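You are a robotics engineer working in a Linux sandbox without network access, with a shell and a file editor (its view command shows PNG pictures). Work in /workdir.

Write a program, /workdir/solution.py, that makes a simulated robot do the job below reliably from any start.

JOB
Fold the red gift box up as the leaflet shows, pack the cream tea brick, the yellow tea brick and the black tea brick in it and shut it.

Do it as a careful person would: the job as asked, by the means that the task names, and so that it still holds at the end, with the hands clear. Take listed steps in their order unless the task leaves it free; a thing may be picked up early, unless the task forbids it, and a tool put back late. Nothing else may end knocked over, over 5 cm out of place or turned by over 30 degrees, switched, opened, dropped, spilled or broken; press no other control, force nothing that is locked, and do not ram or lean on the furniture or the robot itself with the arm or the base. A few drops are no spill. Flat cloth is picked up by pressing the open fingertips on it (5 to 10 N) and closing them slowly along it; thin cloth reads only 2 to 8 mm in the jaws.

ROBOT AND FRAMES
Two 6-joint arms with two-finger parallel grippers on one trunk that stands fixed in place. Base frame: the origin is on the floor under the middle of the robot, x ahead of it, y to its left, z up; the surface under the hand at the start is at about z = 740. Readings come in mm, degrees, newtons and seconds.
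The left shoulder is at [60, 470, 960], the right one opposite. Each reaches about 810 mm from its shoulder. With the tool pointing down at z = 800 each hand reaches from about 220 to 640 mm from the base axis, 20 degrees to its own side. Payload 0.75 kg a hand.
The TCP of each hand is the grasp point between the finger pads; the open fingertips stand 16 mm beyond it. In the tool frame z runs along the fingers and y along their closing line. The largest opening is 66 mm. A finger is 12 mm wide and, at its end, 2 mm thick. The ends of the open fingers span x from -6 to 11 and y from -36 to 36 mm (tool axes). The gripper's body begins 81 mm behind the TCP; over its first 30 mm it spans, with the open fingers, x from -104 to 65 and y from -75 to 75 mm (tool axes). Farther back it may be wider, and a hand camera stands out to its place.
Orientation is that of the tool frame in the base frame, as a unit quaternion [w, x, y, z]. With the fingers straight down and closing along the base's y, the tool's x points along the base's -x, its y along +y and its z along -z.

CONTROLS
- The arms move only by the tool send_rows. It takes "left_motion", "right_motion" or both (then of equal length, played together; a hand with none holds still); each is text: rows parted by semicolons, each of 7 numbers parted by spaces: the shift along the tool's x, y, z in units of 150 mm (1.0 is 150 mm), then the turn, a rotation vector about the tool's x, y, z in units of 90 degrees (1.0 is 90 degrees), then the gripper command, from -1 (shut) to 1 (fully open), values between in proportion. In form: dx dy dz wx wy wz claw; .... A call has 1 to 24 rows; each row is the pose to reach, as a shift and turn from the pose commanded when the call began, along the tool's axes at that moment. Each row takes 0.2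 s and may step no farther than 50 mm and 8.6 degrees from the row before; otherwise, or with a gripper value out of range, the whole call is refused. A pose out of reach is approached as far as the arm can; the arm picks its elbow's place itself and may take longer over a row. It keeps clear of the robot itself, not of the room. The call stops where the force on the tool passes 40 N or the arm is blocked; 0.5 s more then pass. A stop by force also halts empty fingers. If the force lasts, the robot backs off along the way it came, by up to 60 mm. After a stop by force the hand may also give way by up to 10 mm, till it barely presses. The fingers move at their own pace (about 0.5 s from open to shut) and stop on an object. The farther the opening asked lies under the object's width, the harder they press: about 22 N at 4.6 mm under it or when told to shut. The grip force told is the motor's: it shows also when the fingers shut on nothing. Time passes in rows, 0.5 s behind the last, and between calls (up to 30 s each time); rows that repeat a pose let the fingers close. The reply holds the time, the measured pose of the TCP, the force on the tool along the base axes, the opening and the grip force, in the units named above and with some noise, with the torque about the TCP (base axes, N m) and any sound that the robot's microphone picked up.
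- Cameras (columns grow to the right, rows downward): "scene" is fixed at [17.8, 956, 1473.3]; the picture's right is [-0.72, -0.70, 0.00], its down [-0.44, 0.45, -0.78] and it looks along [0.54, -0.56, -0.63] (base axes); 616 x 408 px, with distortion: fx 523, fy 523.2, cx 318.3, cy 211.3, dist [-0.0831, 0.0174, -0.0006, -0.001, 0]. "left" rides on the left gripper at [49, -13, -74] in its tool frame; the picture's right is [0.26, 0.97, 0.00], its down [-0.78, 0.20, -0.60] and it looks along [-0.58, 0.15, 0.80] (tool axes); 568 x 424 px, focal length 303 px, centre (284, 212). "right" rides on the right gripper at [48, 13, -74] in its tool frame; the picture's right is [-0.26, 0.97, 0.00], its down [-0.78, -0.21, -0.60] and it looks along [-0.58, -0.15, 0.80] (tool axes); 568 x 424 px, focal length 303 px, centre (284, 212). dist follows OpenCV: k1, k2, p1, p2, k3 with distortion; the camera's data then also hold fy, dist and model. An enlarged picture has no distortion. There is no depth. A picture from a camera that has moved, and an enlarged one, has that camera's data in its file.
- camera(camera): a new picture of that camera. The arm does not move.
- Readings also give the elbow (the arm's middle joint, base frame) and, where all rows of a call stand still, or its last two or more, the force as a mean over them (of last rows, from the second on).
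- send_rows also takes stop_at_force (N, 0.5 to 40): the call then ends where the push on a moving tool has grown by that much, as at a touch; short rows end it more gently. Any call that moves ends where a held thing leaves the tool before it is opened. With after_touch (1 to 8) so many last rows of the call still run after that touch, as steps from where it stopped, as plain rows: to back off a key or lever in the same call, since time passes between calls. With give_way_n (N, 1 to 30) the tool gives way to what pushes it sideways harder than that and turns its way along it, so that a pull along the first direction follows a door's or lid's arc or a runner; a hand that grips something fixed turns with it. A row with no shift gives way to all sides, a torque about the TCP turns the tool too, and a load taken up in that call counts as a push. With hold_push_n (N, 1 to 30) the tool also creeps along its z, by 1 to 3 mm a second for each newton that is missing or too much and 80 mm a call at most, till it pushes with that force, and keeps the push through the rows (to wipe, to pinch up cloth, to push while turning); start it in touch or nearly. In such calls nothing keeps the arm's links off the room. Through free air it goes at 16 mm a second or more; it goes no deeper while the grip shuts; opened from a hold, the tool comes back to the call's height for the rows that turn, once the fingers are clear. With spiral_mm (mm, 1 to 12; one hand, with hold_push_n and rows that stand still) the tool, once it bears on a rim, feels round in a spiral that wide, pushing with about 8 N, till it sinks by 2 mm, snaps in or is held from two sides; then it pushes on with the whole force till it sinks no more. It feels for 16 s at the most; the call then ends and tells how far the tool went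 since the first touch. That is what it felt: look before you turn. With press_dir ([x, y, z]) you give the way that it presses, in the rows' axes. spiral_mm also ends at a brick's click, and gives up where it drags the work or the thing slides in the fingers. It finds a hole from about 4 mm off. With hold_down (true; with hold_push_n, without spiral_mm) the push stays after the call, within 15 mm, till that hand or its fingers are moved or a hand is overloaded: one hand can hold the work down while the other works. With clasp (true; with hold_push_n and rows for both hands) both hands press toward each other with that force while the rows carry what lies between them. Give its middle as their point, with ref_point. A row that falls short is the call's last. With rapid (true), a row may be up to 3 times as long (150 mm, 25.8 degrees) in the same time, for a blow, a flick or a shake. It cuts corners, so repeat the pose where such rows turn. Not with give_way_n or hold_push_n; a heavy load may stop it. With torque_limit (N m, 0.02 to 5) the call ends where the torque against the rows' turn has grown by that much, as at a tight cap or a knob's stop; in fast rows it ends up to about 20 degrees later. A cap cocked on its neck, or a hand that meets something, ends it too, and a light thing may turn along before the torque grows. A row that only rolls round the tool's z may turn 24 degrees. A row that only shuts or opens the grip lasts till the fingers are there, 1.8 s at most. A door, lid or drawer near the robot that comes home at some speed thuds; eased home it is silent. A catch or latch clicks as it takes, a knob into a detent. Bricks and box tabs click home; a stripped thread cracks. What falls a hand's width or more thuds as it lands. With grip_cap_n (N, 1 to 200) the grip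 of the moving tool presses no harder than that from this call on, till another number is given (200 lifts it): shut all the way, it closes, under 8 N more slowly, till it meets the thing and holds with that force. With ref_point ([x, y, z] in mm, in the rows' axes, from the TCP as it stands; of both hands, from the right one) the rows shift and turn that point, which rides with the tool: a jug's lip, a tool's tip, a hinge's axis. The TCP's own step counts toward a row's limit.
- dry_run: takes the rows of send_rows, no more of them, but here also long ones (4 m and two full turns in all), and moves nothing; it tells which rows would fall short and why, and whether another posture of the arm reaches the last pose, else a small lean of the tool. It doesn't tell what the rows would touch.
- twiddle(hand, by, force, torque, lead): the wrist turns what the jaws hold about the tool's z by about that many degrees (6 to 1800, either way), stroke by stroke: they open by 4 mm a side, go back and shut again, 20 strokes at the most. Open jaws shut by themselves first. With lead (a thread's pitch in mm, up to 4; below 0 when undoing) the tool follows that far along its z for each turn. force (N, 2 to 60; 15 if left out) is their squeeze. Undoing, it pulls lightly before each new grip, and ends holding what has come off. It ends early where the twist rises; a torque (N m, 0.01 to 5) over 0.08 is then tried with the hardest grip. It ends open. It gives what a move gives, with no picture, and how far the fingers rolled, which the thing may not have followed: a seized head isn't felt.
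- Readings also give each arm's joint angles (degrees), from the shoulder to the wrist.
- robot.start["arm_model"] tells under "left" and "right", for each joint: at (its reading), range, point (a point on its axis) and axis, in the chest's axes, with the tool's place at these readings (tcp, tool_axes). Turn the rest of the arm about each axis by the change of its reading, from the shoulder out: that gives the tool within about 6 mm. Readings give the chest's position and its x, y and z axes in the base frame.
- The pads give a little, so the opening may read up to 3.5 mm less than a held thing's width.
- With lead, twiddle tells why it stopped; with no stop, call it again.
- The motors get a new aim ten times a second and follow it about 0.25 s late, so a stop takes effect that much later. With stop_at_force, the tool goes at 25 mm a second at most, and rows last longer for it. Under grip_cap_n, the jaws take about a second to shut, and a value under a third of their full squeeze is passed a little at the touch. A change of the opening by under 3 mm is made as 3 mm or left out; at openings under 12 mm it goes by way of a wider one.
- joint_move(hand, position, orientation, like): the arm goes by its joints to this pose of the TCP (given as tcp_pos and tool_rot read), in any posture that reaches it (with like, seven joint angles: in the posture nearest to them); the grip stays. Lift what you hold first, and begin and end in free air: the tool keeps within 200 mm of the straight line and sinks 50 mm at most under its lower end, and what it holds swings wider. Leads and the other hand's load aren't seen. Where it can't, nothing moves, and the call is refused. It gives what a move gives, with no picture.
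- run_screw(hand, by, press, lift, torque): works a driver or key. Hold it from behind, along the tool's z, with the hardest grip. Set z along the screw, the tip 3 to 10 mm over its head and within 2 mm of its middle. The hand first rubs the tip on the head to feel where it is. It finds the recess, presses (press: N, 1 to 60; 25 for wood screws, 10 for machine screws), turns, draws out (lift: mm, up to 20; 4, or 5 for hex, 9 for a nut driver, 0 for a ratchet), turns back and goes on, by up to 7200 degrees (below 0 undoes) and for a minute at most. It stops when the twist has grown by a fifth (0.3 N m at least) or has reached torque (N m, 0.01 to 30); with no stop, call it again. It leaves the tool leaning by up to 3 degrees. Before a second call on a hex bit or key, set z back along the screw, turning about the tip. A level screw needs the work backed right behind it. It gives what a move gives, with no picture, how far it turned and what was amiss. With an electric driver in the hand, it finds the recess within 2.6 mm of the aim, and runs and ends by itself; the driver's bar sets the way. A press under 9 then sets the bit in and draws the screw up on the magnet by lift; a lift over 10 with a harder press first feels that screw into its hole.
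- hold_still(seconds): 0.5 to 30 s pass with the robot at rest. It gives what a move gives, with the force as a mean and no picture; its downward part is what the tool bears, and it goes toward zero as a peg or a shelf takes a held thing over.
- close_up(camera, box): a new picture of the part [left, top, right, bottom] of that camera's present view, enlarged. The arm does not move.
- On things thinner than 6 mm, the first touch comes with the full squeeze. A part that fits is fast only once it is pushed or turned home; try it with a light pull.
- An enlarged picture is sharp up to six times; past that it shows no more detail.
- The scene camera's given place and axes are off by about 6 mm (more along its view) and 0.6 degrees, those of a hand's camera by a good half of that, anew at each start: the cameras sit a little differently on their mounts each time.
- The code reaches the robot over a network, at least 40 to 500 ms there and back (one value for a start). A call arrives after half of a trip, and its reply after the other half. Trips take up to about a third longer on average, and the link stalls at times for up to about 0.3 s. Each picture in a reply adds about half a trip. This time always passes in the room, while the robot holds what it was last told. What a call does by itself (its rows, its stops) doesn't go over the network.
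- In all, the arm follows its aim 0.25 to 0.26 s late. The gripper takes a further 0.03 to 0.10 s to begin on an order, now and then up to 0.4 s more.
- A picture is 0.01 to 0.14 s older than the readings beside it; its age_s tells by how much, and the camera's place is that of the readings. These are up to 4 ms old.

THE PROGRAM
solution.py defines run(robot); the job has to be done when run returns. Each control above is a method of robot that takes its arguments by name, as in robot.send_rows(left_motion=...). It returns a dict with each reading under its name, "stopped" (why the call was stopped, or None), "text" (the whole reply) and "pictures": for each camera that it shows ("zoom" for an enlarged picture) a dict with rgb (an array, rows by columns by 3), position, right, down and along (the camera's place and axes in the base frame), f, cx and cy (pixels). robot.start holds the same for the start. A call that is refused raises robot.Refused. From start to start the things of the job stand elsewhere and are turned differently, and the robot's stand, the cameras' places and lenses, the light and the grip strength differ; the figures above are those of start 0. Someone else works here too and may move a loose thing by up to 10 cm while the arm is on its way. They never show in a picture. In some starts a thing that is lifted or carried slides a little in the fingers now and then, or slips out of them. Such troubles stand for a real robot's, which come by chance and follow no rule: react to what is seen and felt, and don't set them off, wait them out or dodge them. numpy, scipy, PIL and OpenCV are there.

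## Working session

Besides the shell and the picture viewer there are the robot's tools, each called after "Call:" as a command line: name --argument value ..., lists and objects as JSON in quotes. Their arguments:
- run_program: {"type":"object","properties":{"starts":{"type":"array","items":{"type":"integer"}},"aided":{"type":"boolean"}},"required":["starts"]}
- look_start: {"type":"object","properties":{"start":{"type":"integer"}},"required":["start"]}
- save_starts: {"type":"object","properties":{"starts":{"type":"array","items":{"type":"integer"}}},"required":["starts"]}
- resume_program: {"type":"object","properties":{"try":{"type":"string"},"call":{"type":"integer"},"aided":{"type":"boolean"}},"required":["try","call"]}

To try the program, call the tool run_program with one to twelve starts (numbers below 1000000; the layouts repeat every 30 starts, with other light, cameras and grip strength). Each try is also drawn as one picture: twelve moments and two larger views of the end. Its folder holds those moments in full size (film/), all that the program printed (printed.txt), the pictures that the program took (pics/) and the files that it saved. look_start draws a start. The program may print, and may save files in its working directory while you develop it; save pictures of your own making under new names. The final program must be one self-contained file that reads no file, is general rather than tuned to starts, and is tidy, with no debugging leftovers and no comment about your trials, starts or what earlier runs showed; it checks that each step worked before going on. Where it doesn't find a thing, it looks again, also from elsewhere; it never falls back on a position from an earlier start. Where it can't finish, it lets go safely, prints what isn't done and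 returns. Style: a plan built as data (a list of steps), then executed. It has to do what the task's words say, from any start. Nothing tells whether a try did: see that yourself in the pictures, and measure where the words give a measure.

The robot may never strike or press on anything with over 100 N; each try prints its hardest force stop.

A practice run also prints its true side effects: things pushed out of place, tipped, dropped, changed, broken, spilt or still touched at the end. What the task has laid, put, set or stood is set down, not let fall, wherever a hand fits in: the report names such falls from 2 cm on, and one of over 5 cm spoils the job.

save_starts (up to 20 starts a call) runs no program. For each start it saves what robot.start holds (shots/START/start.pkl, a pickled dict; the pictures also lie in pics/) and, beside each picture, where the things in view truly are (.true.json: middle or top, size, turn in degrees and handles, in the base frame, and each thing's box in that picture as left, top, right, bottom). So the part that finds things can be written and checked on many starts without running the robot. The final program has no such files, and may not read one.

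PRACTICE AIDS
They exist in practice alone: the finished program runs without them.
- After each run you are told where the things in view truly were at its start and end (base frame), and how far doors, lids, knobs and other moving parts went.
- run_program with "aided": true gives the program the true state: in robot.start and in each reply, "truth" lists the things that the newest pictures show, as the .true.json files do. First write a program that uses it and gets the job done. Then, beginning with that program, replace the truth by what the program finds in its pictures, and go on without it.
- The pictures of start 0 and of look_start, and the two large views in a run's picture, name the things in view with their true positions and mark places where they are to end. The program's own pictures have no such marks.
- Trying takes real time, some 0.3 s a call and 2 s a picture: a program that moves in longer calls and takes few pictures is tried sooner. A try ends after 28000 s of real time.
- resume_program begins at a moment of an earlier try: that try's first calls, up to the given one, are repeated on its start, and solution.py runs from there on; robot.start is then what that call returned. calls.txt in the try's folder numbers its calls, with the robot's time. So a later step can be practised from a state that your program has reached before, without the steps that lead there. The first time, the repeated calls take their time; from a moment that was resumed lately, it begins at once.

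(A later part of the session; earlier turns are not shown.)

Call:
run_program --starts '[12]' --aided true

```text
start 12: the program ran to its end; ended at 83 s after 55 calls; force stops 0; side effects: none; picture: runs/010_start12/film.png
truly, at the start (base frame, mm): red gift box middle [406.0, 112.0, 741.0], turned 31.0 degrees; tea brick middle [551.0, -61.0, 749.0], turned 58.0 degrees; red gift box inside top [405.0, 113.0, 743.0], turned 31.0 degrees; tea brick middle [279.0, -153.0, 749.0], turned 10.0 degrees; tea brick middle [368.0, -188.0, 749.0], turned 105.0 degrees; red gift box back wall middle [363.0, 185.0, 741.0], turned to -0.0 degrees (shut 90.0, open 0.0); red gift box left back ear middle [257.0, 121.0, 741.0], turned to 0.0 degrees (shut 90.0, open 0.0); red gift box left side middle [299.0, 49.0, 741.0], turned to 0.0 degrees (shut 90.0, open 0.0); red gift box lid middle [323.0, 253.0, 741.0], turned to -0.0 degrees (shut 90.0, open 0.0); red gift box left lid wing middle [224.0, 197.0, 741.0], turned to 0.0 degrees (shut 90.0, open 0.0); red gift box left front ear middle [343.0, -26.0, 741.0], turned to -0.0 degrees (shut 90.0, open 0.0); red gift box front wall middle [449.0, 39.0, 741.0], turned to -0.0 degrees (shut 90.0, open 0.0); red gift box lid flap middle [285.0, 317.0, 741.0], turned to 0.0 degrees (shut 90.0, open 0.0); red gift box right back ear middle [470.0, 247.0, 741.0], turned to 0.0 degrees (shut 90.0, open 0.0); red gift box right lid wing middle [419.0, 313.0, 741.0], turned to 0.0 degrees (shut 90.0, open 0.0); red gift box wall top middle [462.0, 17.0, 741.0], turned to -0.0 degrees (shut 90.0, open 0.0)
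truly, at the end (base frame, mm): red gift box middle [406.0, 109.0, 742.0], turned 31.0 degrees; tea brick middle [551.0, -61.0, 749.0], turned 58.0 degrees; red gift box inside top [405.0, 110.0, 743.0], turned 31.0 degrees; tea brick middle [279.0, -153.0, 749.0], turned 10.0 degrees; tea brick middle [368.0, -188.0, 749.0], turned 105.0 degrees; red gift box lid flap middle [285.0, 314.0, 741.0], turned to -0.0 degrees (shut 90.0, open 0.0); red gift box lid middle [323.0, 250.0, 741.0], turned to 0.0 degrees (shut 90.0, open 0.0); red gift box right lid wing middle [420.0, 310.0, 742.0], turned to 0.0 degrees (shut 90.0, open 0.0); red gift box left lid wing middle [224.0, 194.0, 742.0], turned to 0.0 degrees (shut 90.0, open 0.0); red gift box back wall middle [363.0, 182.0, 742.0], turned to -0.0 degrees (shut 90.0, open 0.0); red gift box right back ear middle [470.0, 244.0, 742.0], turned to 0.0 degrees (shut 90.0, open 0.0); red gift box left back ear middle [257.0, 118.0, 742.0], turned to 0.0 degrees (shut 90.0, open 0.0); red gift box right side middle [513.0, 172.0, 742.0], turned to 0.0 degrees (shut 90.0, open 0.0); red gift box left side middle [299.0, 46.0, 742.0], turned to 0.0 degrees (shut 90.0, open 0.0); red gift box left front ear middle [344.0, -29.0, 742.0], turned to 0.0 degrees (shut 90.0, open 0.0); red gift box front wall middle [449.0, 36.0, 742.0], turned to 0.0 degrees (shut 90.0, open 0.0)
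truly, parts that move: red gift box back wall turns from 90 (shut) to 0 (open) degrees: -0 at the start, -0 to -0 on the way, -0 at the end; red gift box left back ear turns from 90 (shut) to 0 (open) degrees: 0 at the start, 0 to 0 on the way, 0 at the end; red gift box left side turns from 90 (shut) to 0 (open) degrees: 0 at the start, 0 to 0 on the way, 0 at the end; red gift box lid turns from 90 (shut) to 0 (open) degrees: -0 at the start, -0 to -0 on the way, 0 at the end; red gift box left lid wing turns from 90 (shut) to 0 (open) degrees: 0 at the start, 0 to 0 on the way, 0 at the end; red gift box left front ear turns from 90 (shut) to 0 (open) degrees: -0 at the start, -0 to -0 on the way, 0 at the end; red gift box front wall turns from 90 (shut) to 0 (open) degrees: -0 at the start, -0 to -0 on the way, 0 at the end; red gift box lid flap turns from 90 (shut) to 0 (open) degrees: 0 at the start, 0 to 0 on the way, -0 at the end
left 5 220.0 220.0 [-0.4  1.6 -0.4] [-0.1 -0.7 -0.2] cal [ 4.5 -6.5 -2.2] [-0.25, -0.11, 0.23, 0.2, 0.05, -0.17]
left 9 171.0 175.0 [-0.1 -1.  -0.8] [-0.2  0.8 -0.1] cal [0.4 1.7 0. ] [0.18, 0.35, -0.44, -0.26, 0.44, -0.14]
left 14 167.0 168.0 [-0.1 -0.8 -0.7] [-0.2  0.6 -0.7] cal [2.2 0.3 0.1] [0.18, 0.07, 0.02, 0.05, -0.24, -0.12]
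left 17 166.0 175.0 [ 1.6 -0.3  1.3] [-0.5  0.7  0.1] cal [-0.  0.  0.] [-0.01, 0.13, -0.49, -0.31, 0.39, 0.6]
left 19 157.0 168.0 [ 0.7  0.4 -0.5] [ 0.7  0.4 -0.5] cal [ 0.4 -0.2 -0.3] [-0.18, -0.13, 0.29, 0.01, -0.49, -0.29]
skip
right 26 231.0 232.0 [-1.7 -1.7 -1.9] [ 0.3 -0.1  0.1] cal [ 2.2 -8.3 -4.5] [-0.01, -0.39, 1.04, 0.13, -0.4, 0.11]
right 31 181.0 204.0 [ 1.3 -0.9  0. ] [0.1 0.9 1.7] cal [ 1.6 -0.5 -0.1] [0.0, 0.07, -0.01, -0.47, 0.19, 0.28]
right 36 176.0 188.0 [1.2 1.3 3.3] [-0.4 -1.3 -2.3] cal [ 0.8  0.5 -0.1] [-0.01, -0.02, -0.53, -0.14, 0.24, -0.1]
skip
checkpoint calibrated call 37
[-61.7  21.5  10.7] [-1.4  2.1  4.6]
0 [-61.   20.6   5. ] [-4.7  6.9  7.3]
2 [-61.2  18.6   4.9] [-4.3  4.3  9.2]
5 [-61.3  18.2   4.9] [-3.1  2.  11.1]
10 [-60.9  18.3   4.8] [-2.8  3.1 15.9]
15 [-60.9  18.2   4.8] [-3.2  1.8 20.6]
[ -4.1 -18.5   7.3] [-10.8 -16.1   4.8]
0 [ -1.8 -17.5   4.7] [-12.2 -19.3   7.1]
2 [  0.2 -16.5   4.5] [-3.6 -5.2  5.5]
5 [  0.2 -16.5   4.3] [-3.7 -9.3  8.4]
10 [  0.2 -16.5   4.1] [-10.9 -15.5  12.7]
15 [  0.4 -16.2   3.9] [ 4.3  5.  17.4]
```

```bash
cd /workdir && ls src runs && cat build.sh && cat src/a_geom.py src/b_box.py src/c_view.py
```

```text
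runs:
002_start0
003_start4
004_start4
005_start4
006_start12
006_start4
007_start12
007_start4
008_start4
009_start12
010_start12

src:
a_geom.py
b_box.py
c_view.py
d_fit.py
e_arm.py
f_belief.py
g_rig.py
n_dbg.py
x_1.py
x_calib.py
x_fric.py
#!/bin/bash
cd /workdir; cat src/[a-n]_*.py src/$1.py > solution.py; python3 -c "import ast;ast.parse(open('solution.py').read())"
import numpy as np
import cv2
from scipy import linalg, ndimage
from scipy.spatial.transform import Rotation

UP = np.array([0.0, 0.0, 1.0])


# ---------------------------------------------------------------- rigid poses

def unit(v):
    v = np.asarray(v, float)
    return v / np.linalg.norm(v)


def rot(axis, degrees):
    return cv2.Rodrigues(unit(axis) * np.radians(degrees))[0]


def pose(R=None, p=(0, 0, 0)):
    T = np.eye(4)
    if R is not None:
        T[:3, :3] = R
    T[:3, 3] = p
    return T


def inv(T):
    return pose(T[:3, :3].T, -T[:3, :3].T @ T[:3, 3])


def apply(T, points):
    return np.asarray(points, float) @ T[:3, :3].T + T[:3, 3]


def about(point, axis, degrees):
    """The motion that turns about the line through point along axis."""
    R, point = rot(axis, degrees), np.asarray(point, float)
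    return pose(R, point - R @ point)


def twist(x):
    """A small motion from a shift (mm) and a rotation vector (degrees)."""
    return pose(cv2.Rodrigues(np.radians(x[3:6]))[0], x[:3])


def untwist(T):
    return np.r_[T[:3, 3], np.degrees(Rotation.from_matrix(T[:3, :3]).as_rotvec())]


def blend(A, B, s):
    turn = Rotation.from_matrix(A[:3, :3].T @ B[:3, :3]).as_rotvec()
    return pose(A[:3, :3] @ Rotation.from_rotvec(s * turn).as_matrix(), (1 - s) * A[:3, 3] + s * B[:3, 3])


def axes(z, y):
    """Tool axes with the fingers along z that close, as nearly as may be, along y."""
    z = unit(z)
    x = unit(np.cross(y, z))
    return np.column_stack([x, np.cross(z, x), z])


def flat(x, y, yaw, z=0.0):
    return pose(rot(UP, yaw), (x, y, z))


def yaw_of(T):
    return float(np.degrees(np.arctan2(T[1, 0], T[0, 0])))


def wrap(degrees):
    return (degrees + 180.0) % 360.0 - 180.0


# ---------------------------------------------------------------- the box
# Box frame: origin on the table under the floor's middle, x to the right side, y to the lid.

CARD = 3.0
MID = CARD / 2


class Panel:
    """A flat piece of the blank; it turns upward about its crease, which is its outline's last edge."""

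    def __init__(self, parent, outline, creases=()):
        self.parent = parent
        self.outline = np.array(outline, float)
        a, b = self.outline[-1], self.outline[0]
        self.pivot = np.r_[(a + b) / 2, MID]
        along = unit(np.r_[b - a, 0])
        out = np.cross(UP, along)
        self.out = out * np.sign(out[:2] @ (self.outline.mean(0) - a))
        self.axis = np.cross(self.out, UP)
        self.length = float(((self.outline - a) @ self.out[:2]).max())
        self.creases = set(creases) | {len(outline) - 1}


def both_halves(half):
    return half + [(-x, y) for x, y in reversed(half)]


def make_panels():
    panels = {
        "floor": Panel(None, both_halves([(101.5, -61.5), (101.5, 61.5)]), (0, 1, 2)),
        "front": Panel("floor", both_halves([(102.2, -61.5), (102.2, -106.5)]), (1,)),
        "top": Panel("front", both_halves([(98.6, -106.5), (98.5, -113.3)]), (1,)),
        "inner": Panel("top", both_halves([(98.5, -113.3), (95.7, -156.8), (73, -156.8), (71.3, -159.8),
                                           (40.2, -159.8), (38.5, -156.8)])),
        "back": Panel("floor", both_halves([(101, 61.5), (101, 106.5)]), (1,)),
        "lid": Panel("back", both_halves([(97.3, 106.5), (97.3, 219.5)]), (0, 1, 2)),
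        "flap": Panel("lid", both_halves([(91.6, 219.5), (80.5, 255.7)])),
    }
    for name, s in (("right", 1), ("left", -1)):
        def mirrored(points):
            return [(s * x, y) for x, y in points]
        panels[name + " side"] = Panel(
            "floor", mirrored([(101.5, -58.2), (146, -58.2), (146, 58.2), (101.5, 58.2)]), (0, 2))
        panels[name + " front ear"] = Panel(
            name + " side", mirrored([(104.6, -58.2), (104.6, -117.1), (134.4, -117.1), (144.2, -97.2), (144.2, -58.2)]))
        panels[name + " back ear"] = Panel(
            name + " side", mirrored([(104.6, 58.2), (104.6, 110), (134.4, 110), (144.2, 90.2), (144.2, 58.2)]))
        panels[name + " wing"] = Panel(
            "lid", mirrored([(97.3, 112.6), (102.7, 112.8), (112.4, 119), (121.8, 131), (133.6, 152.3),
                             (133.6, 197.5), (97.3, 212.8)]))
    return panels


PANELS = make_panels()
SLOTS = [np.array([(s * 37.4, -53), (s * 74.2, -53), (s * 74.2, -57.3), (s * 37.4, -57.3)]) for s in (1, -1)]


def panel_poses(angles):
    """For each panel, the motion from its place in the flat blank to its place at these fold angles."""
    poses = {}
    for name, panel in PANELS.items():
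        poses[name] = np.eye(4) if panel.parent is None else \
            poses[panel.parent] @ about(panel.pivot, panel.axis, angles.get(name, 0.0))
    return poses


# ---------------------------------------------------------------- pictures

class View:
    """One picture with its lens; `read` is the camera's pose as the robot gives it."""

    def __init__(self, name, picture):
        self.name = name
        self.rgb = np.asarray(picture["rgb"])[..., :3]
        given = np.column_stack([picture["right"], picture["down"], picture["along"]])
        left, _, right = np.linalg.svd(given)
        self.read = pose(left @ right, picture["position"])
        self.f = np.array([picture["f"], picture.get("fy", picture["f"])], float)
        self.centre = np.array([picture["cx"], picture["cy"]], float) - 0.5
        self.dist = picture.get("dist")
        self.height, self.width = self.rgb.shape[:2]
        self.hidden = np.zeros((self.height, self.width), bool)
        smooth = cv2.GaussianBlur(self.rgb.astype(np.float32), (0, 0), 0.8)
        self.smooth = smooth
        self.redness = smooth[..., 0] - (smooth[..., 1] + smooth[..., 2]) / 2
        self.red_share = self.redness / (smooth[..., 0] + 8)

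    def project(self, points):
        """Pixels of points that are given in the camera's frame."""
        xy = points[..., :2] / np.maximum(points[..., 2:], 1.0)
        if self.dist is not None:
            k1, k2, p1, p2, k3 = self.dist
            x, y = xy[..., 0], xy[..., 1]
            r2 = np.minimum(x * x + y * y, 1.5)
            gain = 1 + r2 * (k1 + r2 * (k2 + r2 * k3))
            xy = np.stack([x * gain + 2 * p1 * x * y + p2 * (r2 + 2 * x * x),
                           y * gain + p1 * (r2 + 2 * y * y) + 2 * p2 * x * y], -1)
        return xy * self.f + self.centre

    def shows(self, pixels, margin=2):
        x, y = pixels[..., 0], pixels[..., 1]
        inside = (x >= margin) & (x < self.width - 1 - margin) & (y >= margin) & (y < self.height - 1 - margin)
        return inside & ~self.hidden[np.clip(y, 0, self.height - 1).astype(int), np.clip(x, 0, self.width - 1).astype(int)]

    @staticmethod
    def sample(image, pixels):
        return ndimage.map_coordinates(image, [pixels[..., 1], pixels[..., 0]], order=1, mode="nearest")

    def hide(self, camera, hulls, margin=5):
        """Marks what these convex bodies cover."""
        mask = np.zeros(self.hidden.shape, np.uint8)
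        for hull in hulls:
            seen = apply(inv(camera), hull)
            near, far = seen[seen[:, 2] < 8], seen[seen[:, 2] >= 8]
            cuts = [a + (b - a) * (8 - a[2]) / (b[2] - a[2]) for a in near for b in far]
            if len(far):
                pixels = np.clip(self.project(np.vstack([far] + cuts)), -20000, 20000)
                cv2.fillConvexPoly(mask, cv2.convexHull(np.int32(pixels)), 1)
        self.hidden |= cv2.dilate(mask, np.ones((2 * margin + 1,) * 2, np.uint8)) > 0
```

```bash
cd /workdir && cat src/d_fit.py src/e_arm.py
```

```text
# ---------------------------------------------------------------- fitting the box to pictures

def make_rim(spacing=4.0):
    """Points along the cut edges of the blank, with each edge's outward normal and its panel."""
    points, normals, owners = [], [], []
    for index, panel in enumerate(PANELS.values()):
        ring = panel.outline
        sense = np.sign(np.sum(ring[:, 0] * np.roll(ring[:, 1], -1) - ring[:, 1] * np.roll(ring[:, 0], -1)))
        for k, a in enumerate(ring):
            edge = ring[(k + 1) % len(ring)] - a
            count = int(np.linalg.norm(edge) / spacing)
            if k in panel.creases:
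                continue
            for s in (np.arange(count) + 0.5) / max(count, 1):
                points.append(np.r_[a + s * edge, MID])
                normals.append(sense * unit([edge[1], -edge[0], 0]))
                owners.append(index)
    return np.array(points), np.array(normals), np.array(owners)


RIM, RIM_NORMAL, RIM_OWNER = make_rim()


def inside_outline(outline, xy):
    a, b = outline, np.roll(outline, -1, 0)
    x, y = xy[..., :1], xy[..., 1:2]
    rise = np.where(b[:, 1] == a[:, 1], 1e-9, b[:, 1] - a[:, 1])
    crossed = ((a[:, 1] > y) != (b[:, 1] > y)) & (x < a[:, 0] + (y - a[:, 1]) * (b[:, 0] - a[:, 0]) / rise)
    return crossed.sum(-1) % 2 == 1


def first_hit(poses, eye, targets, skip):
    """How far along the rays from eye to targets (1 is at the target) a panel other than `skip` is met."""
    nearest = np.full(len(targets), np.inf)
    for index, (name, panel) in enumerate(PANELS.items()):
        back = inv(poses[name])
        start, ray = apply(back, eye), (targets - eye) @ back[:3, :3].T
        face = MID + MID * np.sign(start[2] - MID)
        s = (face - start[2]) / np.where(np.abs(ray[:, 2]) < 1e-9, 1e-9, ray[:, 2])
        hit = (s > 0) & (skip != index) & inside_outline(panel.outline, start[:2] + s[:, None] * ray[:, :2])
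        nearest = np.where(hit, np.minimum(nearest, s), nearest)
    return nearest


def place_points(poses, points, owners):
    stack = np.array(list(poses.values()))[owners]
    return np.einsum("nij,nj->ni", stack[:, :3, :3], points) + stack[:, :3, 3]


def match_rim(view, camera, angles, reach):
    """Finds, near each rim point that the camera (a pose in the box frame) sees, where the red face ends."""
    poses, eye, back = panel_poses(angles), camera[:3, 3], inv(camera)
    stack = np.array(list(poses.values()))[RIM_OWNER]
    sight = eye - place_points(poses, RIM, RIM_OWNER)
    facing = np.einsum("ni,ni->n", stack[:, :3, 2], sight) / np.linalg.norm(sight, axis=1)
    points = RIM + np.outer(np.sign(facing), UP) * MID
    placed = place_points(poses, points, RIM_OWNER)
    seen = apply(back, placed)
    pixels = view.project(seen)
    outward = view.project(apply(back, place_points(poses, points + RIM_NORMAL, RIM_OWNER))) - pixels
    along = view.project(apply(back, place_points(poses, points + np.cross(UP, RIM_NORMAL), RIM_OWNER))) - pixels
    normal = np.c_[along[:, 1], -along[:, 0]] / (np.linalg.norm(along, axis=1, keepdims=True) + 1e-9)
    normal *= np.sign(np.sum(normal * outward, 1, keepdims=True))
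    keep = (seen[:, 2] > 30) & (np.abs(facing) > 0.12) & view.shows(pixels)
    keep &= first_hit(poses, eye, placed, RIM_OWNER) > 0.99
    index = np.flatnonzero(keep)
    steps = np.arange(-reach - 1.0, reach + 1.01, 0.5)
    line = pixels[index, None] + steps[:, None] * normal[index, None]
    profile = view.sample(view.redness, line)
    fall = (profile[:, :-4] - profile[:, 4:]) / (np.maximum(profile[:, :-4], 0) + 12)
    fall *= view.shows(line[:, 2:-2]) & (view.sample(view.red_share, line[:, :-4]) > 0.25)
    slope = (profile[:, 1:-3] - profile[:, 3:-1]) * (fall > 0.12)
    steps = steps[2:-2]
    best = np.argmax(slope * np.exp(-0.5 * (steps / reach) ** 2), 1)
    rows = np.arange(len(index))
    inner = np.clip(best, 1, len(steps) - 2)
    low, mid, high = (slope[rows, inner + k] for k in (-1, 0, 1))
    offset = steps[best] + 0.5 * np.clip(0.5 * (low - high) / np.minimum(low - 2 * mid + high, -1e-6), -1, 1)
    found = (slope[rows, best] > 1.5) & (best == inner)
    sought, index = RIM_OWNER[index], index[found]
    return (points[index], RIM_OWNER[index], normal[index], pixels[index] + offset[found, None] * normal[index]), sought


# ---------------------------------------------------------------- the arms

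HANDS = ("left", "right")
FULL_OPENING = 66.0
JOINTS = [0, 1, 3, 4, 5, 6]
UPPER_ARM, FOREARM, HAND = np.array([59.55, 0, 300.0]), 300.0, 199.7
TOOL_AT_ZERO = np.array([[0.0, 0, 1], [0, 1, 0], [-1, 0, 0]])
TIP = np.array([3.2, 0.0, 16.0])                # the middle between the fingertips, in the tool frame


def from_reading(position, quaternion):
    w, x, y, z = quaternion
    return pose(Rotation.from_quat([x, y, z, w]).as_matrix(), position)


def spin(axis, degrees):
    """A turn about the x (0), y (1) or z (2) axis."""
    c, s = np.cos(np.radians(degrees)), np.sin(np.radians(degrees))
    i, j = (axis + 1) % 3, (axis + 2) % 3
    R = np.eye(3)
    R[i, i], R[i, j], R[j, i], R[j, j] = c, -s, s, c
    return R


def camera_mount(hand):
    side = 1 if hand == "left" else -1
    return pose(spin(2, -90 - 14.88 * side) @ spin(0, 36.6) @ spin(2, 180), (48.55, -12.9 * side, -74.8))


def finger_hull(side, opening):
    """The corners of one finger in the tool frame."""
    rings = [(16, -1.7, 8.1, 0, 2), (-39, -21, 19.5, 5, 26), (-56, -28, 27, 7, 27), (-81, -22, 22, 9, 30)]
    return np.array([(x, side * (opening / 2 + y), z) for z, x0, x1, y0, y1 in rings for x in (x0, x1) for y in (y0, y1)])


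def block(xs, ys, zs):
    return np.array([(x, y, z) for x in xs for y in ys for z in zs], float)


HAND_BLOCKS = [block((-36, 36), (-75, 75), (-112, -81)), block((34, 65), (-28, 28), (-92, -62)),
               block((-135, -75), (-25, 25), (-150, -92)), block((-80, 30), (-32, 32), (-215, -110))]


class Chain:
    """The six joints of one arm."""

    def __init__(self, hand, start):
        model = start["arm_model"][hand]
        self.mirror = -1 if hand == "left" else 1
        self.shoulder = np.add(start["chest position"], model["point"][1])
        self.range = np.array(model["range"])[JOINTS]

    def forward(self, q):
        """The tool's pose, and a point on each joint's axis with its direction."""
        m = self.mirror
        R1 = spin(2, m * q[0])
        R3 = R1 @ spin(1, q[1] + q[2] - 90)
        R4 = R3 @ spin(0, m * q[3])
        R5 = R4 @ spin(1, q[4])
        elbow = self.shoulder + R1 @ spin(1, q[1]) @ UPPER_ARM
        wrist = elbow + FOREARM * R3[:, 0]
        return (pose(R5 @ spin(0, m * q[5]) @ TOOL_AT_ZERO, wrist + HAND * R5[:, 0]),
                np.array([self.shoulder, self.shoulder, elbow, wrist, wrist, wrist]),
                np.array([m * UP, R1[:, 1], R1[:, 1], m * R3[:, 0], R4[:, 1], m * R5[:, 0]]))

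    def inverse(self, T):
        """The joint angles for a pose, elbow up and wrist bent down, and their least distance from a limit."""
        m, upper = self.mirror, np.linalg.norm(UPPER_ARM)
        wrist = T[:3, 3] - HAND * T[:3, 2] - self.shoulder
        far = np.linalg.norm(wrist)
        excess = max(far - upper - FOREARM, 0)
        bend = np.arccos(np.clip((far ** 2 - upper ** 2 - FOREARM ** 2) / (2 * upper * FOREARM), -1, 1))
        lean = np.arctan2(np.hypot(*wrist[:2]), wrist[2]) - np.arctan2(FOREARM * np.sin(bend), upper + FOREARM * np.cos(bend))
        crank = np.arctan2(UPPER_ARM[0], UPPER_ARM[2])
        q = np.degrees([m * np.arctan2(wrist[1], wrist[0]), lean - crank, bend + crank, 0, 0, 0])
        W = (spin(2, m * q[0]) @ spin(1, q[1] + q[2] - 90)).T @ T[:3, :3] @ TOOL_AT_ZERO.T
        q[3:] = np.degrees([m * np.arctan2(W[1, 0], -W[2, 0]), np.arccos(np.clip(W[0, 0], -1, 1)), m * np.arctan2(W[0, 1], W[0, 2])])
        room = min((q - self.range[:, 0]).min(), (self.range[:, 1] - q).min(), np.degrees(bend) - 10 - excess, q[4] - 8)
        return q, float(room)

    def load(self, q):
        """The torque (N m) of the arm's weight on each joint."""
        T, points, directions = self.forward(q)
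        torque = np.zeros(6)
        for middle, weight, joints in (((points[1] + points[2]) / 2, 8.8, 2), ((points[2] + points[3]) / 2, 8.8, 4),
                                       ((points[3] + T[:3, 3]) / 2 - 12 * T[:3, 0], 9.8, 6)):
            lever = middle - points[:joints]
            torque[:joints] += weight * (lever[:, 0] * directions[:joints, 1] - lever[:, 1] * directions[:joints, 0]) / 1000
        return torque

    def hulls(self, q, opening):
        """Convex parts that enclose the arm; the first two are the fingers."""
        T, points, directions = self.forward(q)
        parts = [apply(T, part) for part in [finger_hull(1, opening), finger_hull(-1, opening)] + HAND_BLOCKS]
        for a, b in ((points[1], points[2]), (points[2], points[3])):
            link = pose(axes(b - a, directions[1]), a)
            parts.append(apply(link, block((-45, 45), (-50, 50), (-40, np.linalg.norm(b - a) + 30))))
        return parts
```

```bash
cd /workdir && cat src/f_belief.py src/g_rig.py
```

```text
# ---------------------------------------------------------------- what is known

FOLDS = [name for name in PANELS if name != "floor"]


def carries(fold, name):
    return name is not None and (name == fold or carries(fold, PANELS[name].parent))


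CARRIES = np.array([[carries(fold, name) for fold in FOLDS] for name in PANELS], float)


def turn_effect(point, axis):
    """What one degree about an axis does to all points, as a shift at the origin and a turn."""
    turn = np.radians(axis)
    return np.r_[np.cross(point, turn), turn]


def pose_effects(T):
    return np.column_stack([np.r_[a, 0, 0, 0] for a in T[:3, :3].T] + [turn_effect(T[:3, 3], a) for a in T[:3, :3].T])


class Belief:
    """A Kalman filter over the errors of arms and cameras, the box's pose and its fold angles."""

    GIVING = [1, 2, 4]

    def __init__(self, chains, table):
        spreads = {"scene": [6, 6, 10, 0.6, 0.6, 0.6], "table": [3], "box": [0] * 6, "folds": [0] * len(FOLDS)}
        for hand in HANDS:
            spreads[hand + " joints"] = [2, 1, 1, 3, 3, 3]
            spreads[hand + " give"] = [0.04, 0.06, 0.2]
            spreads[hand + " mount"] = [2.5, 2.5, 3.5, 0.35, 0.35, 0.35]
        ends = np.cumsum([len(s) for s in spreads.values()])
        self.at = {name: np.arange(end - len(s), end) for (name, s), end in zip(spreads.items(), ends)}
        self.P = np.diag(np.concatenate(list(spreads.values())) ** 2.0)
        self.x = np.zeros(len(self.P))
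        self.x[self.at["table"]] = table
        self.chains = chains

    @property
    def table(self):
        return float(self.x[self.at["table"]][0])

    @property
    def box(self):
        x, y, yaw, lift, roll, pitch = self.x[self.at["box"]]
        return flat(x, y, yaw, self.table + lift) @ pose(spin(0, roll) @ spin(1, pitch))

    @property
    def angles(self):
        return dict(zip(FOLDS, self.x[self.at["folds"]]))

    def spread(self, fold):
        k = self.at["folds"][FOLDS.index(fold)]
        return float(np.sqrt(self.P[k, k]))

    def reset(self, index, value, spread):
        self.x[index] = value
        self.P[index, :] = self.P[:, index] = 0
        self.P[index, index] = np.square(spread)

    def set_box(self, T, shift, turn):
        self.reset(self.at["box"], [T[0, 3], T[1, 3], yaw_of(T), 0, 0, 0], [shift, shift, turn, 0.05, 0.02, 0.02])

    def set_fold(self, fold, angle, spread):
        self.reset(self.at["folds"][FOLDS.index(fold)], angle, spread)

    def joint_error(self, hand, q):
        error = self.x[self.at[hand + " joints"]].copy()
        error[self.GIVING] += self.x[self.at[hand + " give"]] * self.extra_load(hand, q)
        return error

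    def extra_load(self, hand, q):
        return self.chains[hand].load(q)[self.GIVING] - [9, 4, 0]

    def tool(self, hand, q):
        """Where the tool truly is when its joints read q."""
        return self.chains[hand].forward(q + self.joint_error(hand, q))[0]

    def camera(self, view):
        """The true pose of a picture's camera, and how each unknown moves it."""
        effects = np.zeros((6, len(self.x)))
        if view.name == "scene":
            T = view.read @ twist(self.x[self.at["scene"]])
            effects[:, self.at["scene"]] = pose_effects(T)
            return T, effects
        hand, chain = view.name, self.chains[view.name]
        q = chain.inverse(view.read @ inv(camera_mount(hand)))[0]
        tool, points, directions = chain.forward(q + self.joint_error(hand, q))
        T = tool @ camera_mount(hand) @ twist(self.x[self.at[hand + " mount"]])
        joints = np.column_stack([turn_effect(p, d) for p, d in zip(points, directions)])
        effects[:, self.at[hand + " joints"]] = joints
        effects[:, self.at[hand + " give"]] = joints[:, self.GIVING] * self.extra_load(hand, q)
        effects[:, self.at[hand + " mount"]] = pose_effects(T)
        return T, effects

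    @staticmethod
    def levers(view, camera, points, normal):
        """Pixels of points, and how far a shift and a turn of them moves each along its normal in the picture."""
        seen = apply(inv(camera), points)
        pull = normal * view.f / seen[:, 2:]
        pull = np.c_[pull, -np.sum(pull * seen[:, :2], 1) / seen[:, 2]] @ camera[:3, :3].T
        return view.project(seen), np.c_[pull, np.cross(points, pull)]

    def rim_misses(self, view, wobble, match):
        """How far (pixels) matched rim points lie off their targets, and the slopes of that."""
        points, owners, normal, target = match
        camera, effects = self.camera(view)
        camera, box, poses = camera @ twist(wobble), self.box, panel_poses(self.angles)
        pixels, levers = self.levers(view, camera, apply(box, place_points(poses, points, owners)), normal)
        effects = -effects
        effects[2, self.at["table"]] = 1
        effects[:, self.at["box"]] = pose_effects(flat(*box[:2, 3], 0, box[2, 3]))[:, [0, 1, 5, 2, 3, 4]]
        effects[:, self.at["box"][4:]] = pose_effects(box)[:, 3:5]
        creases = [(box @ poses[fold], PANELS[fold]) for fold in FOLDS]
        effects[:, self.at["folds"]] = np.column_stack([turn_effect(apply(T, p.pivot), T[:3, :3] @ p.axis) for T, p in creases])
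        slopes = levers @ effects
        slopes[:, self.at["folds"]] *= CARRIES[owners]
        return np.sum((pixels - target) * normal, 1), slopes, -levers @ pose_effects(camera)

    def see_box(self, views, reaches=(28, 28, 20, 14, 9, 6, 4, 3)):
        """Takes in pictures of the box; returns the share of the rim in sight that is where the model puts it."""
        n, mean = len(self.x), self.x.copy()
        wobble = np.tile([0.4, 0.4, 0.4, 0.08, 0.08, 0.08], len(views))
        prior = linalg.block_diag(self.P, np.diag(wobble ** 2))
        values, vectors = np.linalg.eigh(prior)
        root = vectors * np.sqrt(np.maximum(values, 0))
        z, matches = np.zeros(len(prior)), []
        for reach in reaches:
            for turn in range(3):
                shift = root @ z
                self.x = mean + shift[:n]
                wobbles = shift[n:].reshape(-1, 6)
                if turn == 0:
                    matches = [match_rim(view, inv(self.box) @ self.camera(view)[0] @ twist(w), self.angles, reach)
                               for view, w in zip(views, wobbles)]
                H, g, misses = np.eye(len(z)), z.copy(), []
                for k, view in enumerate(views):
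                    miss, slopes, own = self.rim_misses(view, wobbles[k], matches[k][0])
                    J = slopes @ root[:n] + own @ root[n + 6 * k:n + 6 * k + 6]
                    width = np.clip(np.linalg.norm(J, axis=1), 0.8, max(reach / 4, 0.8))
                    weight = 1 / (1 + (miss / width) ** 2) ** 2 / (1.5 * width) ** 2
                    H += J.T @ (weight[:, None] * J)
                    g += J.T @ (weight * miss)
                    misses.append(miss)
                z = z - np.linalg.solve(H, g)
        self.x = mean + (root @ z)[:n]
        self.P = root[:n] @ np.linalg.solve(H, root[:n].T)
        tried, met = np.zeros(len(PANELS)), np.zeros(len(PANELS))
        for (match, sought), miss in zip(matches, misses):
            tried += np.bincount(sought, minlength=len(PANELS))
            met += np.bincount(match[1][np.abs(miss) < 1.5], minlength=len(PANELS))
        return met, tried

    def update(self, miss, slopes, noise):
        gain = np.linalg.solve(slopes @ self.P @ slopes.T + np.diag(np.square(noise)), slopes @ self.P).T
        self.x = self.x - gain @ miss
        self.P = self.P - gain @ slopes @ self.P

    def see_fingers(self, view):
        """Finds how the camera sits on its mount from the outline of the open fingers."""
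        index = self.at[view.name + " mount"]
        edges = [((-1.68, 33, 15.9), (-0.349, 0.094, -1), np.arange(3, 45, 2.0)), ((-1.68, 33, 15.9), (1, 0, 0), np.arange(2, 9.0)),
                 ((8.14, 35, 15.9), (0.206, 0.419, -1), np.arange(3, 36, 1.5))]
        rows = np.array([np.array([np.add(a, np.multiply(s, d)), d, (2, 42, -5)]) * [1, side, 1]
                         for side in (1, -1) for a, d, steps in edges for s in steps])
        points, along, core = rows[:, 0], rows[:, 1], rows[:, 2]
        mean, P, brightness = self.x.copy(), self.P.copy(), view.smooth.max(2)
        for reach in (22, 22, 12, 6, 3, 3):
            camera = camera_mount(view.name) @ twist(self.x[index])
            pixels, ahead, middle = (view.project(apply(inv(camera), p)) for p in (points, points + along, core))
            normal = (ahead - pixels)[:, ::-1] * [1, -1]
            normal *= np.sign(np.sum((pixels - middle) * normal, 1, keepdims=True)) / np.linalg.norm(normal, axis=1, keepdims=True)
            steps = np.arange(-reach - 0.5, reach + 0.51, 0.25)
            profile = view.sample(brightness, pixels[:, None] + steps[:, None] * normal[:, None])
            rise = profile[:, 4:] - profile[:, :-4]
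            miss = -steps[2:-2][np.argmax(rise / (profile[:, :-4] + 30) ** 0.3, 1)]
            slopes = np.zeros((len(miss), len(mean)))
            slopes[:, index] = -self.levers(view, camera, points, normal)[1] @ pose_effects(camera)
            noise = np.maximum(reach / 3, 1.5) * (1 + (4 * miss / reach) ** 2) + 100 * (rise.max(1) < 4)
            before = miss + slopes @ (mean - self.x)
            self.x, self.P = mean.copy(), P.copy()
            self.update(before, slopes, noise)
        return float(np.mean(np.abs(miss) < 1))


# ---------------------------------------------------------------- moving

class Trouble(Exception):
    """A step that cannot be done."""


SAG = np.array([0, 0.16, 0.06, 0.6, 0.1, 2.0])              # degrees for each N m of the arm's weight
SOFTNESS = np.array([0.15, 0.2, 0.14, 0.5, 0.2, 2.0])       # degrees for each N m from outside
STICTION = np.array([0.14, 0.45, 0.14, 0.14, 0.22, 0.16])   # degrees by which a joint trails without load
STICTION_LOAD = np.array([0, 0.075, 0.06, 0, 0, 0])


class Arm:
    """Turns wanted true poses into aims that allow for the arm's errors, sag and friction."""

    def __init__(self, hand, chain, belief, start):
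        self.hand, self.chain, self.belief = hand, chain, belief
        self.opening = FULL_OPENING
        self.bias = np.zeros(6)
        self.note(start)
        self.aim = chain.forward(self.q)[0]
        self.sent = self.q.copy()
        self.way = np.zeros(6)

    def note(self, reply):
        hand = self.hand
        self.q = self.chain.inverse(from_reading(reply[hand + "_tcp_pos"], reply[hand + "_tool_rot"]))[0]
        self.width = reply[hand + "_gripper_width"]
        self.force = np.array(reply[hand + "_wrist_force"])

    @property
    def tool(self):
        return self.belief.tool(self.hand, self.q)

    @property
    def tip(self):
        return apply(self.tool, TIP)

    def hulls(self):
        return self.chain.hulls(self.q + self.belief.joint_error(self.hand, self.q), self.width)

    def reading_for(self, T):
        q, room = self.chain.inverse(T)
        if room < -4:
            raise Trouble(f"the {self.hand} hand does not reach {np.round(T[:3, 3])}")
        return q - self.belief.joint_error(self.hand, q)

    def aims(self, readings, pushes):
        """The poses to ask for so that the joints pass through these readings, pushing with these forces."""
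        out, last = [], self.sent
        for q, push in zip(readings, pushes):
            load = self.chain.load(q)
            self.way = np.clip(self.way + (q - last) / 0.06, -1, 1)
            asked = q - SAG * load - self.bias + self.way * (STICTION + STICTION_LOAD * np.abs(load))
            if push is not None:
                T, points, directions = self.chain.forward(q)
                asked += SOFTNESS * (np.cross(directions, apply(T, TIP) - points) @ push) / 1000
            out.append(self.chain.forward(asked)[0])
            last = q
        self.sent = last
        return out


def spaced(start, poses, speed):
    """Poses from start through the given ones, at most `speed` mm (a degree counts as 4 mm) apart."""
    out = []
    for end in poses:
        step = untwist(inv(start) @ end)
        count = max(int(np.ceil(max(np.linalg.norm(step[:3]), 4 * np.linalg.norm(step[3:])) / speed)), 1)
        out += [blend(start, end, (k + 1) / count) for k in range(count)]
        start = end
    return out


class Rig:
    """The robot: moves in true poses, and pictures that feed the belief."""

    def __init__(self, robot):
        self.robot = robot
        chains = {hand: Chain(hand, robot.start) for hand in HANDS}
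        self.belief = Belief(chains, 740.0)
        self.arms = {hand: Arm(hand, chains[hand], self.belief, robot.start) for hand in HANDS}
        self.sounds = []

    def note(self, reply):
        for arm in self.arms.values():
            arm.note(reply)
        self.sounds += [line for line in reply["text"].splitlines() if "sound" in line or "heard" in line]

    def play(self, tracks):
        """Sends, for each hand, rows of (aim, opening)."""
        count = max(len(track) for track in tracks.values())
        rows = {hand: [] for hand in tracks}
        last = {hand: self.arms[hand].aim for hand in tracks}
        for k in range(count):
            now = {hand: track[min(k, len(track) - 1)] for hand, track in tracks.items()}
            steps = np.array([untwist(inv(last[hand]) @ now[hand][0]) for hand in tracks])
            parts = int(max(np.linalg.norm(steps[:, :3], axis=1).max() / 48, np.linalg.norm(steps[:, 3:], axis=1).max() / 8)) + 1
            for hand, (aim, opening) in now.items():
                rows[hand] += [(blend(last[hand], aim, (j + 1) / parts), opening) for j in range(parts)]
                last[hand] = aim
        for first in range(0, len(rows[hand]), 20):
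            texts = {}
            for hand in tracks:
                arm, batch = self.arms[hand], rows[hand][first:first + 20]
                numbers = [np.r_[untwist(inv(arm.aim) @ aim) / ([150] * 3 + [90] * 3), 2 * opening / FULL_OPENING - 1]
                           for aim, opening in batch]
                texts[hand + "_motion"] = "; ".join(" ".join(f"{v:.6f}" for v in row) for row in numbers)
                arm.aim, arm.opening = batch[-1]
            reply = self.robot.send_rows(**texts)
            self.note(reply)
            if reply["stopped"]:
                raise Trouble("the move was stopped: " + str(reply["stopped"]))

    def track(self, hand, poses, opening=None, push=None, speed=12.0):
        """Rows through these true poses; opening and push may be given for each pose."""
        arm, readings, openings, pushes = self.arms[hand], [], [], []
        start, was = self.belief.tool(hand, arm.sent), arm.opening
        for k, end in enumerate(poses):
            wanted = was if opening is None else opening[k] if np.ndim(opening) else opening
            part = spaced(start, [end], speed)
            readings += [arm.reading_for(T) for T in part]
            openings += list(np.linspace(was, wanted, len(part) + 1)[1:])
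            pushes += [push[k] if np.ndim(push) == 2 else push] * len(part)
            start, was = end, wanted
        return list(zip(arm.aims(readings, pushes), np.clip(openings, 0, FULL_OPENING)))

    def go(self, hand, *poses, **how):
        self.play({hand: self.track(hand, poses, **how)})

    def settle(self, hand, within=1.0, tries=3):
        """In free air: trims the aim till the fingertips are where they were sent."""
        arm = self.arms[hand]
        for _ in range(tries):
            if np.linalg.norm(arm.tip - apply(self.belief.tool(hand, arm.sent), TIP)) < within:
                break
            error = arm.q - arm.sent
            overshot = error * arm.way > 0
            arm.bias += np.clip(error, -0.5, 0.5) * (np.abs(error) > 0.06)
            arm.way = np.where(overshot & (np.abs(error) > 0.12), -np.sign(error), arm.way)
            self.play({hand: [(aim, arm.opening) for aim in arm.aims([arm.sent], [None])]})

    def swing(self, hand, goal, opening=None):
        """Goes by the joints from the present pose to another."""
        arm = self.arms[hand]
        start, end = arm.sent, arm.reading_for(goal)
        count = int(np.max(np.abs(end - start) / [4.5, 4.5, 4.5, 7, 7, 7.5])) + 2
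        ease = (1 - np.cos(np.linspace(0, np.pi, count + 1)[1:])) / 4 + np.linspace(0, 0.5, count + 1)[1:]
        aims = arm.aims([start + s * (end - start) for s in ease], [None] * count)
        self.play({hand: [(aim, arm.opening if opening is None else opening) for aim in aims]})

    def view(self, name):
        view = View(name, self.robot.camera(camera=name)["pictures"][name])
        view.hide(self.belief.camera(view)[0], [part for hand, arm in self.arms.items()
                                                for part in arm.hulls()[:2 if hand == name else None]])
        return view
```

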